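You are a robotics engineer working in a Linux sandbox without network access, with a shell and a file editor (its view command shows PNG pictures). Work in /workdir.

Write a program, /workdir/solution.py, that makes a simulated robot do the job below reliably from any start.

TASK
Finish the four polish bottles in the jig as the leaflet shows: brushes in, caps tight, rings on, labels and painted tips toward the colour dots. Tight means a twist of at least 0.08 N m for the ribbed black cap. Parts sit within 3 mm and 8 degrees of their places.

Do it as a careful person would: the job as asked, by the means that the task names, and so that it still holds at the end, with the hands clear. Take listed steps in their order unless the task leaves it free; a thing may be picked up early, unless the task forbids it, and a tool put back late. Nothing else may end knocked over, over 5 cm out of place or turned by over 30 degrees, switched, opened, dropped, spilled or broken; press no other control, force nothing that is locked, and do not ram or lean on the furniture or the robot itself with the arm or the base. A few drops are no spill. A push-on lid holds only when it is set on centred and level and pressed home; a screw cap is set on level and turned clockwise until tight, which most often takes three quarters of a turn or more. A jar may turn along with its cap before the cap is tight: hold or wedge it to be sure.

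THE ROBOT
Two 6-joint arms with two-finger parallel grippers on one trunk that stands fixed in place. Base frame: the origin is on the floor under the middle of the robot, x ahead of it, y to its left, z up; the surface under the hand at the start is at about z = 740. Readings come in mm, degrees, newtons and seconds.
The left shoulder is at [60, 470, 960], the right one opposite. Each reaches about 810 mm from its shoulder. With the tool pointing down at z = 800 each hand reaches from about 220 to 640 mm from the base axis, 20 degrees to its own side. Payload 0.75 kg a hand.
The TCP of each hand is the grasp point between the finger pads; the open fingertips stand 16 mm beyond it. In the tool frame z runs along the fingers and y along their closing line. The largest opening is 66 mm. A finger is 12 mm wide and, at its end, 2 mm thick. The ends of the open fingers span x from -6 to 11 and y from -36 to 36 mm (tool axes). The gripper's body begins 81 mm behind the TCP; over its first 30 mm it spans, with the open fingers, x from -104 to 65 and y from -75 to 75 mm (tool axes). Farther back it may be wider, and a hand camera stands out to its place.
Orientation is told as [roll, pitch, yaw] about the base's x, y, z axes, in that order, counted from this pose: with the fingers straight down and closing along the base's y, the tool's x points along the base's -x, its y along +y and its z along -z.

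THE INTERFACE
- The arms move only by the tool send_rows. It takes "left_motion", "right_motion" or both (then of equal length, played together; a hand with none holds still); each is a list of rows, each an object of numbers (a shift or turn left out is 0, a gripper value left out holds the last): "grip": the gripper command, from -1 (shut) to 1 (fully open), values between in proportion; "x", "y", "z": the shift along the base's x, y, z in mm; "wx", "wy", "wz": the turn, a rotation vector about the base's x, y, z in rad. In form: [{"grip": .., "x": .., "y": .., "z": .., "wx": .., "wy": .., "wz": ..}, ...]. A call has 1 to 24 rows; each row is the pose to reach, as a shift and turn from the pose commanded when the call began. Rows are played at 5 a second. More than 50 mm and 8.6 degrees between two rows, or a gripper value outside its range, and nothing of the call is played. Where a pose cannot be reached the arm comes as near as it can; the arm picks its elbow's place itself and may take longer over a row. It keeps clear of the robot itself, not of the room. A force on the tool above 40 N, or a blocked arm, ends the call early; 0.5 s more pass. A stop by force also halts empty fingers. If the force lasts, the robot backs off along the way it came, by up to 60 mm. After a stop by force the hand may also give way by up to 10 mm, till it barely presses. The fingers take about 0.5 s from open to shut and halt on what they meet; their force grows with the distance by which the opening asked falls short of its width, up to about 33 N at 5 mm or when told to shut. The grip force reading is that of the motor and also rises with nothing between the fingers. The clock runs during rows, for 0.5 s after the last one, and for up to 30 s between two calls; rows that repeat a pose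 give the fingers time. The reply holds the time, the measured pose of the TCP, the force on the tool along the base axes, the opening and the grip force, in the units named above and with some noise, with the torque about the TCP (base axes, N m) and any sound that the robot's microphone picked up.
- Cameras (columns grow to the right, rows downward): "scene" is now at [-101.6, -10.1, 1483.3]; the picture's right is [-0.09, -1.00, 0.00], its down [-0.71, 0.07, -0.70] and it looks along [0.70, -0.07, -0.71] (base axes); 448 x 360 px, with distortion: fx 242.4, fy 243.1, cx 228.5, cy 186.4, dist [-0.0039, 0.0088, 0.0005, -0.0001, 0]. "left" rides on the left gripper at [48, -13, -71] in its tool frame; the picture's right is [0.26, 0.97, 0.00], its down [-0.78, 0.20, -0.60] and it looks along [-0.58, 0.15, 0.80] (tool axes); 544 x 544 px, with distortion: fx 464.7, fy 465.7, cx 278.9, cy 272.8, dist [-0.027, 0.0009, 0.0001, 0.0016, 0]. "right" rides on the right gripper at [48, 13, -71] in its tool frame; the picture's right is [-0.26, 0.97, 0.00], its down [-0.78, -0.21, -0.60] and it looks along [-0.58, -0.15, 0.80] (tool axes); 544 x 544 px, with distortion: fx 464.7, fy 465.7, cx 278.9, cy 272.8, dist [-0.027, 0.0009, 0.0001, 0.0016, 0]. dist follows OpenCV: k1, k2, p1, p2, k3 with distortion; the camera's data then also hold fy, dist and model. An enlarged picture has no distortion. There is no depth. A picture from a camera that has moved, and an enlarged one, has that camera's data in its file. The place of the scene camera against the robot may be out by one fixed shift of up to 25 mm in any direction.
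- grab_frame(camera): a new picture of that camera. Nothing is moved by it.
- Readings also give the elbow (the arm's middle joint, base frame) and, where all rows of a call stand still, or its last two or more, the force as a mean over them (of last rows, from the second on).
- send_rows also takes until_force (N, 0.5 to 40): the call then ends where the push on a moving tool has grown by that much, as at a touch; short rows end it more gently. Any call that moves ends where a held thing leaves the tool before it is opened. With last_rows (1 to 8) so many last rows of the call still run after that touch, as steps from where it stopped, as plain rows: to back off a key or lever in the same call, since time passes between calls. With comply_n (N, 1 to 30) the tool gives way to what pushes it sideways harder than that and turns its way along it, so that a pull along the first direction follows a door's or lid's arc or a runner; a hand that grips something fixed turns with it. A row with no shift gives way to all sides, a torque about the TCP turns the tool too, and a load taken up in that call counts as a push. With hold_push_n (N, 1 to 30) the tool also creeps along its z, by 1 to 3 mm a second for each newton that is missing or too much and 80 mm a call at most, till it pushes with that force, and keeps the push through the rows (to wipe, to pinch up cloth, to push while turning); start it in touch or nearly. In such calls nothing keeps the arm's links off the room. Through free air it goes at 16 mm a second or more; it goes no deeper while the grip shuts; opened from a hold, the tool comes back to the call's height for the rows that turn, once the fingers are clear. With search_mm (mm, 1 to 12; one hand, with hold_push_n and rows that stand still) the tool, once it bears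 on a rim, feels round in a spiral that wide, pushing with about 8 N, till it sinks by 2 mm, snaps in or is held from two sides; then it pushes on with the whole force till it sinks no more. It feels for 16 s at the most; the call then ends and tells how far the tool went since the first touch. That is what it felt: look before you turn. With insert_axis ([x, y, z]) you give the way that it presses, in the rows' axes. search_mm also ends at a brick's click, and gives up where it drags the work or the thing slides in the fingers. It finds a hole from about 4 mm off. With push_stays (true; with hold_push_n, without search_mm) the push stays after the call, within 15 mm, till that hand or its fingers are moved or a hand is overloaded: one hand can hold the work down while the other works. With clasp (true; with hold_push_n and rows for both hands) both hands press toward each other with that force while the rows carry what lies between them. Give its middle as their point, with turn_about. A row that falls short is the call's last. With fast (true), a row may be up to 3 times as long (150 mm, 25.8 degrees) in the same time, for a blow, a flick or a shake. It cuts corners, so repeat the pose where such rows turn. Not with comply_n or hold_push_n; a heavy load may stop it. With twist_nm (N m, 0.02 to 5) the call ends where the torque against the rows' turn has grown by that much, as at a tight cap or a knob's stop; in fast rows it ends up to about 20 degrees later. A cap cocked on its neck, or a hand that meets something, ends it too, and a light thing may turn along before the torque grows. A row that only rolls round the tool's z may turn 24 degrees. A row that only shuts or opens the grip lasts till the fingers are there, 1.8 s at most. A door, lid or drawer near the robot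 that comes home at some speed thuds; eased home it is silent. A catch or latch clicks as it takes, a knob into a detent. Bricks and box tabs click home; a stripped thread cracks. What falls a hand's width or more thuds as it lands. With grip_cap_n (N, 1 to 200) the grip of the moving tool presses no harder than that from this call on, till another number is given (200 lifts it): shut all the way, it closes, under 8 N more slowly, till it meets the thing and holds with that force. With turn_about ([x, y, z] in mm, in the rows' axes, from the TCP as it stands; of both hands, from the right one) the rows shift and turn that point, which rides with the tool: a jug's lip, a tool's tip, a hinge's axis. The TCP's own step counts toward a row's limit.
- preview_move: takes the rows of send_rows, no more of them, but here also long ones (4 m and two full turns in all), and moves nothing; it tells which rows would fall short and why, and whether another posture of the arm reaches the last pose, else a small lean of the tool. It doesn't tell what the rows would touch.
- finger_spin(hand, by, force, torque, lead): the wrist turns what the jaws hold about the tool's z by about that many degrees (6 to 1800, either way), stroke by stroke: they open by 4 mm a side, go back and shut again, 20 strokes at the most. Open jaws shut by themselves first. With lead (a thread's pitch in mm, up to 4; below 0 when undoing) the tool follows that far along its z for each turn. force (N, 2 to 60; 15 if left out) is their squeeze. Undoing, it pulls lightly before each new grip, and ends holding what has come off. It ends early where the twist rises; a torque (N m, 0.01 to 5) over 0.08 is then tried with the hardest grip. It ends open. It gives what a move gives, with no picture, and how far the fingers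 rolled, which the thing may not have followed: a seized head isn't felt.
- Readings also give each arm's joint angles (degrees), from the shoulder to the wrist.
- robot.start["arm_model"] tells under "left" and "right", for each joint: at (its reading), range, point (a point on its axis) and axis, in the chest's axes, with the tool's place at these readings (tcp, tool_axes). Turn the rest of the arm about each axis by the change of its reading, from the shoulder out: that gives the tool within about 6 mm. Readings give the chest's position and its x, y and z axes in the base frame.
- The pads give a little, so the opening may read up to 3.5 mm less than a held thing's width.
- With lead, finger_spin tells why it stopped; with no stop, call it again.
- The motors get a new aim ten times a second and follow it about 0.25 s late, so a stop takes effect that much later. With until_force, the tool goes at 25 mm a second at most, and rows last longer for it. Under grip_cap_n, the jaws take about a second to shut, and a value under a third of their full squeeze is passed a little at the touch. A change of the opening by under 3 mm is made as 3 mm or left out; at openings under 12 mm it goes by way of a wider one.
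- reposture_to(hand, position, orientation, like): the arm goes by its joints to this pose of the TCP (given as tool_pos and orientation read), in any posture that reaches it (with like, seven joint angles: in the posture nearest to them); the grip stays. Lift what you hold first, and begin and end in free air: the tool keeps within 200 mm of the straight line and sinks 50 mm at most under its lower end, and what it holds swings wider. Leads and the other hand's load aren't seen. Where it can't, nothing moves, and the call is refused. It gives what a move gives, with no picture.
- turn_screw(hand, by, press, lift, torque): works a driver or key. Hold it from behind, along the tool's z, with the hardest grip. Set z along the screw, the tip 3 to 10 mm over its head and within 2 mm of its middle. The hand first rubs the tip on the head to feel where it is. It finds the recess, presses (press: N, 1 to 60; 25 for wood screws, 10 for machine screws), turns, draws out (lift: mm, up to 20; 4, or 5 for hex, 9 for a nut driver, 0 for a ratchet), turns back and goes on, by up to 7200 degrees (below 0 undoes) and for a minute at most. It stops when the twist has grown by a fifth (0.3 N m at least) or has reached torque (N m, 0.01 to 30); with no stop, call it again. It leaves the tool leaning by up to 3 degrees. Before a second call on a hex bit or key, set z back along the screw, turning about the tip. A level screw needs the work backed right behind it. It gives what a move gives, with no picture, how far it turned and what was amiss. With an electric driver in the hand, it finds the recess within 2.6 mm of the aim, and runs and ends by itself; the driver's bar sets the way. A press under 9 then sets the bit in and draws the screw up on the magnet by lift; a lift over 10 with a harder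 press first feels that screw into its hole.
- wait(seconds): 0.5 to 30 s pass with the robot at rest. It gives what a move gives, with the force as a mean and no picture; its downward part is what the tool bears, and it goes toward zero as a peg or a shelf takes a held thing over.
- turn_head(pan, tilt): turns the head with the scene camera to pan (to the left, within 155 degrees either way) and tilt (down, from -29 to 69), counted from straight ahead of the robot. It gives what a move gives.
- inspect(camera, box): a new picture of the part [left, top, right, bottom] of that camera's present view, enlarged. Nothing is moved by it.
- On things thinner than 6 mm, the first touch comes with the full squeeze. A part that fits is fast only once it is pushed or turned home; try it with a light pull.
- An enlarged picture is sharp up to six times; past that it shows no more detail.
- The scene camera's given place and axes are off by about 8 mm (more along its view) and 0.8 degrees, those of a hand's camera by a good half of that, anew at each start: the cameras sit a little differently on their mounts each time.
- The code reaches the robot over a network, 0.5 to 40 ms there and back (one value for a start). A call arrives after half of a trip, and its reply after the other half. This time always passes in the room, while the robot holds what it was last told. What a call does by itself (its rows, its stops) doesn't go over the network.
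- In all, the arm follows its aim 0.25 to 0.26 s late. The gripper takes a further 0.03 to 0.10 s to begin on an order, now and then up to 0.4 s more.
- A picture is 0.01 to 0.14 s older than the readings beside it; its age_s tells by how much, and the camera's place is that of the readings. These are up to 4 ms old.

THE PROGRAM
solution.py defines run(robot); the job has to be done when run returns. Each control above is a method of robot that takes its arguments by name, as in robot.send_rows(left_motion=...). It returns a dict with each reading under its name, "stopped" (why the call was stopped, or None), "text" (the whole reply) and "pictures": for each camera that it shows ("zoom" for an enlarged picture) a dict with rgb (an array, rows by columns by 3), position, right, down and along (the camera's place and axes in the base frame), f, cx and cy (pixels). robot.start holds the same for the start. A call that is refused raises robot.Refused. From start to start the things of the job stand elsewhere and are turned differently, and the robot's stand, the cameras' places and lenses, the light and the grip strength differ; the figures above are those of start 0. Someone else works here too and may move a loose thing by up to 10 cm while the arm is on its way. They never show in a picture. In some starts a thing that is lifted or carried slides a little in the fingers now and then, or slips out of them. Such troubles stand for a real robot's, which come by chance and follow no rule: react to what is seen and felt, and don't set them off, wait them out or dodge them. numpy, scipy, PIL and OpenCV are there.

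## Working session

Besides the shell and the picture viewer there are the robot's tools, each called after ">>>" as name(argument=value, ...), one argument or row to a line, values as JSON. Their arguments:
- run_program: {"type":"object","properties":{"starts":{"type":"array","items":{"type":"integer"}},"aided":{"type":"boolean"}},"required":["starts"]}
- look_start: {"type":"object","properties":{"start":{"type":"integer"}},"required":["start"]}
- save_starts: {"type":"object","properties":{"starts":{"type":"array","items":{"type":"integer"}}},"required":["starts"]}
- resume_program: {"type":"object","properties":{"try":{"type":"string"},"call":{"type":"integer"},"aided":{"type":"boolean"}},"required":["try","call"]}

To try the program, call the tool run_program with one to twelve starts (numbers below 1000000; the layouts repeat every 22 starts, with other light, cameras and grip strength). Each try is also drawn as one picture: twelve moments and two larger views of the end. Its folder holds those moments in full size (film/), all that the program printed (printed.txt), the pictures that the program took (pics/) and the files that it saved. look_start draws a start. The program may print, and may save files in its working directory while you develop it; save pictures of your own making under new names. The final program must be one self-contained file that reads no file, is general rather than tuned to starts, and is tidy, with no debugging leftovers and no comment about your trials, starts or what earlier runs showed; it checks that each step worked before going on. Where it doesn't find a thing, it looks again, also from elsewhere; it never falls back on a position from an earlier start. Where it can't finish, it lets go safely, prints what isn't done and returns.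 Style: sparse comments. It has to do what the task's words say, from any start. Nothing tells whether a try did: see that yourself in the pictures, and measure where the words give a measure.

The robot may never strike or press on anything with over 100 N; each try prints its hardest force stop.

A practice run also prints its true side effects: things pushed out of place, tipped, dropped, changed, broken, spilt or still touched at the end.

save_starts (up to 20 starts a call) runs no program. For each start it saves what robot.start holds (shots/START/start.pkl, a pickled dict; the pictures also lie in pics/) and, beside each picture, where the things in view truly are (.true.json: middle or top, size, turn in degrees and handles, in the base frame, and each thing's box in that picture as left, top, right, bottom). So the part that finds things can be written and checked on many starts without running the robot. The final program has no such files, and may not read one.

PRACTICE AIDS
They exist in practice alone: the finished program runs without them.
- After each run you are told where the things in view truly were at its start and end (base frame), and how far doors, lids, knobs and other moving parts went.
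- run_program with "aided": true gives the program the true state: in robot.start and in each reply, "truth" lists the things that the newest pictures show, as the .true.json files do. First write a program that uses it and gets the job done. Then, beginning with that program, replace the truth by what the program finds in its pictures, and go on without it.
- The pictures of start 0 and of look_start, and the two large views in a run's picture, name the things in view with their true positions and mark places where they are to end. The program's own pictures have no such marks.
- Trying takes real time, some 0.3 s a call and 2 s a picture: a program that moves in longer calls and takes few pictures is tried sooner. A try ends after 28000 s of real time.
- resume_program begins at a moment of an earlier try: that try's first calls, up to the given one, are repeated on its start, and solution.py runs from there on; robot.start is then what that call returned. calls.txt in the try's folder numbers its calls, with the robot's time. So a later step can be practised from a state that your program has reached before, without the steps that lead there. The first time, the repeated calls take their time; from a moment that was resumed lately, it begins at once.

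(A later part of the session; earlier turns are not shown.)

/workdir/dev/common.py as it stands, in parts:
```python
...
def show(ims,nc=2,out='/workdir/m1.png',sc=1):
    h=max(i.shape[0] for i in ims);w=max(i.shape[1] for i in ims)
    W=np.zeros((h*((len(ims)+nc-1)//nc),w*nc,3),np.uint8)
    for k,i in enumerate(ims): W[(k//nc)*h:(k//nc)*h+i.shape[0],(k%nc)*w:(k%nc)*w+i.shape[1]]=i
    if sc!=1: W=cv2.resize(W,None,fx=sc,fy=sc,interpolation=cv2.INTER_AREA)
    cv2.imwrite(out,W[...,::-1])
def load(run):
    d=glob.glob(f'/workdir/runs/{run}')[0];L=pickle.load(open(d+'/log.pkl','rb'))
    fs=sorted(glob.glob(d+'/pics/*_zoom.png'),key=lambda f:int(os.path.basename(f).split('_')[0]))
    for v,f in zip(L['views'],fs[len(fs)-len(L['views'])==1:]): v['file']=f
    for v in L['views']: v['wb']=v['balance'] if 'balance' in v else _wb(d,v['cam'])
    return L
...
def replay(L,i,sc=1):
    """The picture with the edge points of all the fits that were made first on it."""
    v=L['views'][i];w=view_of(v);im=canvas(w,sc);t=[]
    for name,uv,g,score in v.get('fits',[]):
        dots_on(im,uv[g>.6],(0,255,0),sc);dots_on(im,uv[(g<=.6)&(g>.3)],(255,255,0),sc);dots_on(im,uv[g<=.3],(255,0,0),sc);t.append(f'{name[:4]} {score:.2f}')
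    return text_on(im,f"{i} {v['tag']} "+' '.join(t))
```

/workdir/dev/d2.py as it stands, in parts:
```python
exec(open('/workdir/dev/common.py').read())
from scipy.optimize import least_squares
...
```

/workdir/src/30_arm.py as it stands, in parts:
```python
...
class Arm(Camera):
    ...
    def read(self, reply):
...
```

```bash
cd /workdir; grep -E "TROUBLE|==|stopped|text|screw|FAILED|sight_cap|END" runs/032_start1/log.txt | tr -s ' ' | cut -c1-200 | grep -v "== recover" | awk '!/== advance/ || !seen[$5$6$7]++' | head -70
```

```text
[28 58s v14] == prepare [] real 34
[124 224s v35] == bring_jig [] real 89
[167 308s v42] == advance ['bottle', 0] real 120
[217 396s v48] == advance ['bottle', 1] real 153
[257 471s v54] == advance ['bottle', 2] real 182
[288 525s v59] == advance ['bottle', 3] real 204
[327 586s v65] == advance ['brush', 0] real 227
[368 648s v72] == advance ['brush', 1] real 251
[402 700s v77] == advance ['brush', 2] real 271
[423 750s v81] sight_load FAILED
[446 787s v82] == advance ['brush', 3] real 303
[1675 2203s v203] TROUBLE advance ['cap', 3] the cap has moved
[1675 2203s v203] == advance ['cap', 3] real 877
[1696 2236s v210] sight_jig right FAILED
[1696 2236s v210] sight_stack FAILED
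[1696 2236s v210] TROUBLE advance ['cap', 0] the jig has moved
[1696 2236s v210] == advance ['cap', 0] real 891
[1704 2252s v214] sight_jig right FAILED
[1704 2252s v214] sight_stack FAILED
[1704 2252s v214] TROUBLE advance ['cap', 0] the jig has moved
[1712 2269s v218] sight_jig right FAILED
[1712 2269s v218] sight_stack FAILED
[1712 2269s v218] TROUBLE advance ['cap', 0] the jig has moved
[1764 2350s v228] sight_jig right FAILED
[1764 2350s v228] sight_stack FAILED
[1764 2350s v228] TROUBLE advance ['cap', 1] the jig has moved
[1764 2350s v228] == advance ['cap', 1] real 943
[1772 2365s v232] sight_jig right FAILED
[1772 2365s v232] sight_stack FAILED
[1772 2365s v232] TROUBLE advance ['cap', 1] the jig has moved
[1780 2380s v236] sight_jig right FAILED
[1780 2380s v236] sight_stack FAILED
[1780 2380s v236] TROUBLE advance ['cap', 1] the jig has moved
[1868 2503s v248] TROUBLE advance ['cap', 2] the cap does not go in
[1868 2503s v248] == advance ['cap', 2] real 1016
[1907 2549s v254] TROUBLE advance ['cap', 2] the cap does not go in
[1947 2598s v260] TROUBLE advance ['cap', 2] the cap does not go in
[2015 2700s v271] TROUBLE advance ['cap', 3] the cap is not on its bottle
[2031 2725s v276] sight_jig right FAILED
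[2031 2725s v276] sight_stack FAILED
[2031 2725s v276] TROUBLE advance ['cap', 3] the jig has moved
[2037 2736s v280] sight_jig right FAILED
[2037 2736s v280] sight_stack FAILED
[2037 2736s v280] TROUBLE advance ['cap', 3] the jig has moved
[2044 2749s v284] sight_jig right FAILED
[2044 2749s v284] sight_stack FAILED
[2044 2749s v284] TROUBLE advance ['cap', 0] the jig has moved
[2063 2777s v289] TROUBLE advance ['cap', 2] the cap has moved
[2068 2782s v292] == park [] real 1158
[2068 2782s v292] == park [] real 1158
[2068 2782s v292] END real 1158 cpu 73
```

```bash
cd /workdir; awk -F'[[ ]' '$2>=446 && $2<=720' runs/032_start1/log.txt | tr -s ' ' | cut -c1-190 | head -50; echo; grep -E "TROUBLE|==|stopped|text|screw|FAILED|sight_cap|END|rock" runs/032_start13/log.txt | tr -s ' ' | cut -c1-200 | grep -v "== recover" | awk '!/== advance/ || !seen[$5$6$7]++' | head -70
```

```text
[446 787s v82] confirm OK whi-brush 3 [([320.0, 105.0, 785.0], -38.0, 0)] jig [([306.0, -3.0, 752.0], 81.0, 0)]
[446 787s v82] == advance ['brush', 3] real 303
[452 798s v84] locate bla-cap (451.4,-339.9,748.6) yaw 23 tilt 89.8 views 2 oriented True [([459.0, -339.0, 750.0], -56.0, 90)]
[452 798s v84] plan bla-cap right final False cost 6.6 w 19.8 open 36 tilt 0/0 to (395.0,-390.0,749.9) yaw -72 tilt 90.0
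[460 811s v85] pick bla-cap (451.6,-340.2,749.1) yaw -103 tilt 90.2 opening 18.8 held [0.94 0. 0.52]
[463 818s v86] sight_load 0.90 n63 [ 0.2 0.1 -0. 0.2 0.4 0.1]
[469 823s v86] lower short -1.4 miss [ 1.1 -0.4 1.4 0.1 -0.2 -0.3] F [-3.9, -2.2, 20.6]
[472 827s v86] plan bla-cap right final False cost 6.5 w 19.8 open 36 tilt 0/0 to (395.0,-390.0,749.9) yaw -72 tilt 90.0
[481 838s v87] pick bla-cap (394.0,-389.9,749.2) yaw 113 tilt 90.5 opening 18.8 held [ 0.45 0. -0.36]
[483 840s v88] sight_load 0.91 n61 [ 0.2 0.1 -1. 0.2 1.1 -0.2]
[489 845s v88] lower short -1.9 miss [ 2.5 -0.4 1.9 -0. -0.5 0.2] F [-15.5, -3.4, 28.9]
[492 850s v88] plan bla-cap right final False cost 6.5 w 19.8 open 36 tilt 0/0 to (395.0,-390.0,749.9) yaw -72 tilt 90.0
[501 862s v89] pick bla-cap (392.4,-389.8,749.4) yaw 112 tilt 90.4 opening 18.8 held [0.25 0. 1.18]
[503 863s v90] sight_load 0.91 n63 [ 0.2 0.1 -0.2 0.2 0.1 0.1]
[509 868s v90] lower short -1.4 miss [ 0.3 0.2 1.4 -0.1 -0.3 0.3] F [-6.4, -0.6, 18.5]
[512 873s v90] plan bla-cap right final False cost 7.2 w 19.8 open 36 tilt 0/0 to (395.0,-390.0,749.9) yaw -72 tilt 90.0
[522 886s v91] pick bla-cap (394.6,-390.3,749.4) yaw 113 tilt 90.5 opening 18.8 held [-0.54 0. 0.97]
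[524 887s v92] sight_load 0.91 n63 [ 0.4 0.1 0.3 0.2 0.2 -0.1]
[530 893s v92] lower short -1.3 miss [ 1.8 -1. 1.3 0.1 -0.3 -0.2] F [-9.7, -1.0, 21.8]
[533 897s v92] plan bla-cap right final False cost 7.2 w 19.8 open 36 tilt 0/0 to (395.0,-390.0,749.9) yaw -72 tilt 90.0
[543 910s v93] pick bla-cap (393.0,-389.3,749.1) yaw 110 tilt 90.5 opening 18.8 held [-0.59 0. -0.66]
[545 912s v94] sight_load 0.91 n61 [ 0.5 0.2 -0.9 0.1 0.4 0.1]
[551 917s v94] lower short -1.6 miss [ 2.5 -1.1 1.6 0.1 -0.5 -0.4] F [-11.4, -1.4, 27.3]
[554 921s v94] plan bla-cap right final False cost 7.2 w 19.8 open 36 tilt 0/0 to (395.0,-390.0,749.9) yaw -72 tilt 90.0
[564 935s v95] pick bla-cap (392.4,-389.2,749.5) yaw 112 tilt 90.5 opening 18.8 held [0.01 0. 0.49]
[566 936s v96] sight_load 0.91 n62 [ 0.2 0.1 -0.8 0.2 0.3 -0.3]
[572 942s v96] lower short -1.3 miss [-0.5 0. 1.3 -0.2 0.3 0.1] F [-5.0, -2.9, 18.7]
[575 946s v96] plan bla-cap right final False cost 7.4 w 19.8 open 36 tilt 0/0 to (395.0,-390.0,749.9) yaw -72 tilt 90.0
[586 960s v97] pick bla-cap (393.7,-390.9,749.2) yaw 107 tilt 90.3 opening 18.8 held [ 0.07 0. -1.18]
[588 961s v98] sight_load 0.91 n61 [ 0.6 0.2 -1.3 0.2 0.7 0.3]
[594 967s v98] lower short -1.3 miss [ 0.6 -0.1 1.3 0.1 -0.1 -0.5] F [-5.1, -2.2, 20.2]
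[597 971s v98] plan bla-cap right final False cost 7.4 w 19.8 open 36 tilt 0/0 to (395.0,-390.0,749.9) yaw -72 tilt 90.0
[608 986s v99] pick bla-cap (394.3,-390.2,749.6) yaw 109 tilt 90.4 opening 18.8 held [-0.13 0. -0.53]
[610 988s v100] sight_load 0.91 n62 [ 0.2 0.1 -0.3 0.1 0.3 -0.1]
[616 993s v100] lower short -1.7 miss [ 2.5 0.6 1.7 0.3 -0.5 -0.1] F [-14.9, -4.6, 27.2]
[619 997s v100] plan bla-cap right final False cost 7.4 w 19.8 open 36 tilt 0/0 to (395.0,-390.0,749.9) yaw -72 tilt 90.0
[628 1009s v101] pick bla-cap (393.2,-390.9,749.6) yaw 114 tilt 90.4 opening 18.8 held [0.62 0. 0.58]
[630 1010s v102] sight_load 0.91 n63 [0.4 0.1 0.2 0.1 0.6 0.3]
[636 1016s v102] lower short -1.3 miss [-0. -0.4 1.3 -0. 0.2 -0.2] F [-6.2, -0.4, 17.9]
[639 1020s v102] plan bla-cap right final False cost 7.5 w 19.8 open 36 tilt 0/0 to (395.0,-390.0,749.9) yaw -72 tilt 90.0
[648 1032s v103] pick bla-cap (394.2,-389.9,749.3) yaw 111 tilt 90.5 opening 18.8 held [-0.18 0. -0.04]
[650 1033s v104] sight_load 0.91 n62 [ 0.7 0.1 -0.5 0.1 0.4 -0. ]
[656 1038s v104] lower short -1.4 miss [-0.2 0.5 1.4 -0. 0.3 0. ] F [-5.4, -2.5, 20.6]
[659 1043s v104] plan bla-cap right final False cost 7.5 w 19.8 open 36 tilt 0/0 to (395.0,-390.0,749.9) yaw -72 tilt 90.0
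[668 1054s v105] pick bla-cap (394.5,-390.9,749.2) yaw 112 tilt 90.4 opening 18.8 held [-0.36 0. -0.49]
[670 1056s v106] sight_load 0.90 n62 [ 0.7 0.1 -0.7 0.2 1.6 -0.2]
[676 1061s v106] lower short -1.8 miss [ 2.1 0.8 1.8 0.1 -0.6 -0.1] F [-9.3, -3.6, 28.3]
[679 1065s v106] plan bla-cap right final False cost 7.5 w 19.8 open 36 tilt 0/0 to (395.0,-390.0,749.9) yaw -72 tilt 90.0
[688 1077s v107] pick bla-cap (392.6,-391.3,749.6) yaw 111 tilt 90.5 opening 18.8 held [-0.2 0. 0.43]
[690 1078s v108] sight_load 0.91 n63 [ 0.5 0.1 -0. 0.1 0.4 -0.1]

[27 52s v14] == prepare [] real 32
[116 208s v32] == bring_jig [] real 86
[176 308s v40] sight_load FAILED
[212 364s v43] == advance ['bottle', 0] real 149
[250 434s v48] == advance ['bottle', 1] real 175
[343 594s v62] == advance ['bottle', 2] real 240
[374 644s v67] == advance ['bottle', 3] real 261
[414 710s v73] == advance ['brush', 0] real 284
[450 768s v79] == advance ['brush', 1] real 307
[484 826s v84] == advance ['brush', 2] real 329
[523 891s v89] == advance ['brush', 3] real 354
[566 958s v95] TROUBLE advance ['cap', 0] the cap is not on its bottle
[566 958s v95] == advance ['cap', 0] real 384
[572 962s v100] TROUBLE recover [] the jig is not in sight
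[577 962s v105] TROUBLE recover [] the jig is not in sight
[582 962s v110] TROUBLE recover [] the jig is not in sight
[614 1014s v115] sight_cap height 37.8 tilt 0.8 truth [([276.0, -20.0, 811.0], -47.0, 0)] jig [([280.0, 15.0, 752.0], 88.0, 0)]
[713 1136s v115] screw 0.14 calls 96 idle [0.1, 0.1, 0.05, 0.1, 0.1] median 0.11 last [0.07, 0.14, 0.15, 0.29, 0.22, 0.22, 0.27, 0.23, 0.13]
[717 1142s v116] sight_cap height 30.9 tilt 0.5 truth [([276.0, -20.0, 803.0], -49.0, 0)] jig [([280.0, 15.0, 752.0], 88.0, 0)]
[717 1142s v116] == advance ['cap', 1] real 481
[789 1249s v124] TROUBLE advance ['cap', 2] the cap does not go in
[789 1249s v124] == advance ['cap', 2] real 533
[796 1256s v129] TROUBLE recover [] the jig is not in sight
[801 1256s v134] TROUBLE recover [] the jig is not in sight
[806 1256s v139] TROUBLE recover [] the jig is not in sight
[826 1287s v141] sight_cap height 37.2 tilt 0.9 truth [([278.0, 52.0, 811.0], 148.0, 0)] jig [([280.0, 15.0, 752.0], 88.0, 0)]
[925 1411s v141] screw 0.25 calls 96 idle [0.07, 0.08, 0.08, 0.09, 0.1] median 0.09 last [0.11, 0.06, 0.2, 0.34, 0.41, 0.38, 0.35, 0.22, 0.07]
[929 1417s v142] sight_cap height 31.9 tilt 0.4 truth [([278.0, 52.0, 803.0], 148.0, 0)] jig [([280.0, 16.0, 752.0], 88.0, 0)]
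[966 1482s v147] sight_cap height 37.8 tilt 1.1 truth [([280.0, 123.0, 811.0], -31.0, 0)] jig [([280.0, 16.0, 752.0], 88.0, 0)]
[1065 1604s v147] screw 0.22 calls 96 idle [0.04, 0.11, 0.14, 0.08, 0.1] median 0.09 last [0.11, 0.08, 0.16, 0.23, 0.27, 0.4, 0.37, 0.29, -0.05]
[1069 1610s v148] sight_cap height 32.1 tilt 0.3 truth [([281.0, 124.0, 803.0], -33.0, 0)] jig [([280.0, 16.0, 752.0], 88.0, 0)]
[1069 1610s v148] == advance ['cap', 3] real 747
[1143 1709s v188] TROUBLE advance ['cap', 0] no cap is in sight
[1149 1712s v193] TROUBLE recover [] the jig is not in sight
[1154 1712s v198] TROUBLE recover [] the jig is not in sight
[1159 1712s v203] TROUBLE recover [] the jig is not in sight
[1231 1808s v243] TROUBLE advance ['cap', 0] no cap is in sight
[1237 1811s v248] TROUBLE recover [] the jig is not in sight
[1242 1811s v253] TROUBLE recover [] the jig is not in sight
[1247 1811s v258] TROUBLE recover [] the jig is not in sight
[1319 1905s v298] TROUBLE advance ['cap', 0] no cap is in sight
[1325 1908s v303] TROUBLE recover [] the jig is not in sight
[1330 1908s v308] TROUBLE recover [] the jig is not in sight
[1335 1908s v313] TROUBLE recover [] the jig is not in sight
[1407 2001s v353] TROUBLE advance ['cap', 0] no cap is in sight
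[1413 2004s v358] TROUBLE recover [] the jig is not in sight
[1418 2004s v363] TROUBLE recover [] the jig is not in sight
[1423 2004s v368] TROUBLE recover [] the jig is not in sight
[1495 2098s v408] TROUBLE advance ['cap', 0] no cap is in sight
[1501 2101s v413] TROUBLE recover [] the jig is not in sight
[1506 2101s v418] TROUBLE recover [] the jig is not in sight
[1511 2101s v423] TROUBLE recover [] the jig is not in sight
[1555 2159s v449] TROUBLE advance ['cap', 0] the cap is not where it was seen
[1561 2164s v454] TROUBLE recover [] the jig is not in sight
[1566 2164s v459] TROUBLE recover [] the jig is not in sight
[1571 2164s v464] TROUBLE recover [] the jig is not in sight
[1643 2257s v504] TROUBLE advance ['cap', 0] no cap is in sight
[1649 2260s v509] TROUBLE recover [] the jig is not in sight
[1654 2260s v514] TROUBLE recover [] the jig is not in sight
[1659 2260s v519] TROUBLE recover [] the jig is not in sight
[1731 2351s v559] TROUBLE advance ['cap', 0] no cap is in sight
[1737 2354s v564] TROUBLE recover [] the jig is not in sight
[1742 2354s v569] TROUBLE recover [] the jig is not in sight
[1747 2354s v574] TROUBLE recover [] the jig is not in sight
[1819 2448s v614] TROUBLE advance ['cap', 0] no cap is in sight
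[1825 2451s v619] TROUBLE recover [] the jig is not in sight
[1830 2451s v624] TROUBLE recover [] the jig is not in sight
[1835 2451s v629] TROUBLE recover [] the jig is not in sight
[1861 2480s v647] TROUBLE advance ['cap', 0] the cap is not where it was seen
[1868 2486s v652] TROUBLE recover [] the jig is not in sight
```

```bash
cd /workdir; python3 - <<'EOF'
exec(open('/workdir/dev/common.py').read())
A=load('032_start1');Bq=load('032_start13')
show([replay(A,i,.75) for i in (209,245,270)]+[replay(Bq,i,.75) for i in (94,96,121)],3)
EOF
awk -F'[[ ]' '$2>=1800 && $2<=1870' runs/032_start1/log.txt | tr -s ' ' | cut -c1-190 | head -20;  awk -F'[[ ]' '$2>=730 && $2<=826' runs/032_start13/log.txt | tr -s ' ' | cut -c1-190 | grep -v recover| head -24
```

```text
[1809 2425s v243] pick bla-cap (488.0,-155.3,749.9) yaw 98 tilt 90.6 opening 18.8 held [-1.36 -0. -0.35]
[1812 2431s v244] sight_load 0.87 n73 [ 0.4 0.1 0.7 -0. 0.2 0. ]
[1818 2436s v244] lower short -0.9 miss [ 0.3 0.1 0.9 -0.1 0.1 0.4] F [-1.7, -1.5, 18.6]
[1821 2440s v244] plan bla-cap right final True cost 6.2 w 19.8 open 36 tilt 27/63 to (303.1,33.7,811.0) yaw 126 tilt 0.0
[1830 2453s v245] pick bla-cap (369.6,-189.5,750.1) yaw -60 tilt 90.4 opening 19.2 held [-0.01 -0. -0.39]
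[1833 2459s v246] sight_load 0.89 n70 [ 0.5 0.2 -0.8 0.9 1. 1.9]
[1843 2473s v246] lower short 5.9 miss [-0.3 -1.7 -5.9 -0.6 0.3 -0.1] F [-7.4, -8.1, 7.7]
[1846 2476s v247] sight_load 0.89 n69 [ 0. -0. -0. -0.2 0. -0.2]
[1856 2488s v247] lower short 6.0 miss [ 1. -2.4 -6. -1. -0. -0.6] F [-8.2, -9.9, 10.3]
[1859 2492s v248] sight_load 0.89 n70 [-0. 0. 0. -0.2 -0.1 -0.1]
[1867 2501s v248] lower short 6.9 miss [-1.2 -3.8 -6.9 -1. 0.2 0.3] F [-0.3, -1.2, 5.2]
[1868 2503s v248] TROUBLE advance ['cap', 2] the cap does not go in
[1868 2503s v248] == advance ['cap', 2] real 1016
[732 1171s v120] sight_load 0.82 n62 [ 0.3 0.1 -0.1 0. -0. 0. ]
[738 1176s v120] lower short 0.1 miss [-1.4 -3.3 -0.1 -0.6 0.5 -0.4] F [1.4, 1.0, 11.5]
[741 1180s v120] plan bla-cap right final True cost 5.3 w 19.8 open 36 tilt 36/54 to (280.8,51.1,811.0) yaw 133 tilt 0.0
[751 1198s v121] pick bla-cap (318.3,-238.5,750.8) yaw -70 tilt 90.5 opening 18.9 held [-0.09 -0. -0.89]
[754 1205s v122] sight_load 0.91 n65 [-0.2 0. -0.4 -0. 0.1 0.1]
[764 1218s v122] lower short 5.8 miss [-1. -2.6 -5.8 -0.7 0.2 0.2] F [-3.2, -7.1, 7.5]
[767 1222s v123] sight_load 0.91 n65 [ 0. 0. -0. -0. 0. 0.]
[776 1233s v123] lower short 6.4 miss [ 0.6 -1.7 -6.4 -0.6 -0.1 -0.1] F [-6.2, -8.7, 8.8]
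[779 1236s v124] sight_load 0.91 n65 [ 0. -0. -0. -0. 0. 0.1]
[788 1248s v124] lower short 7.4 miss [-1. -1.7 -7.4 -0.6 0.1 -0.3] F [-5.2, -9.5, 7.7]
[789 1249s v124] TROUBLE advance ['cap', 2] the cap does not go in
[789 1249s v124] == advance ['cap', 2] real 533
[808 1261s v140] sight_load 0.91 n64 [-1.3 0. 0.6 0. -0.1 0. ]
[819 1273s v140] lower short 0.7 miss [-0.4 -0.6 -0.7 -0.4 -0.3 0.2] F [-6.3, -9.9, 9.3]
[826 1287s v141] sight_cap height 37.2 tilt 0.9 truth [([278.0, 52.0, 811.0], 148.0, 0)] jig [([280.0, 15.0, 752.0], 88.0, 0)]
```

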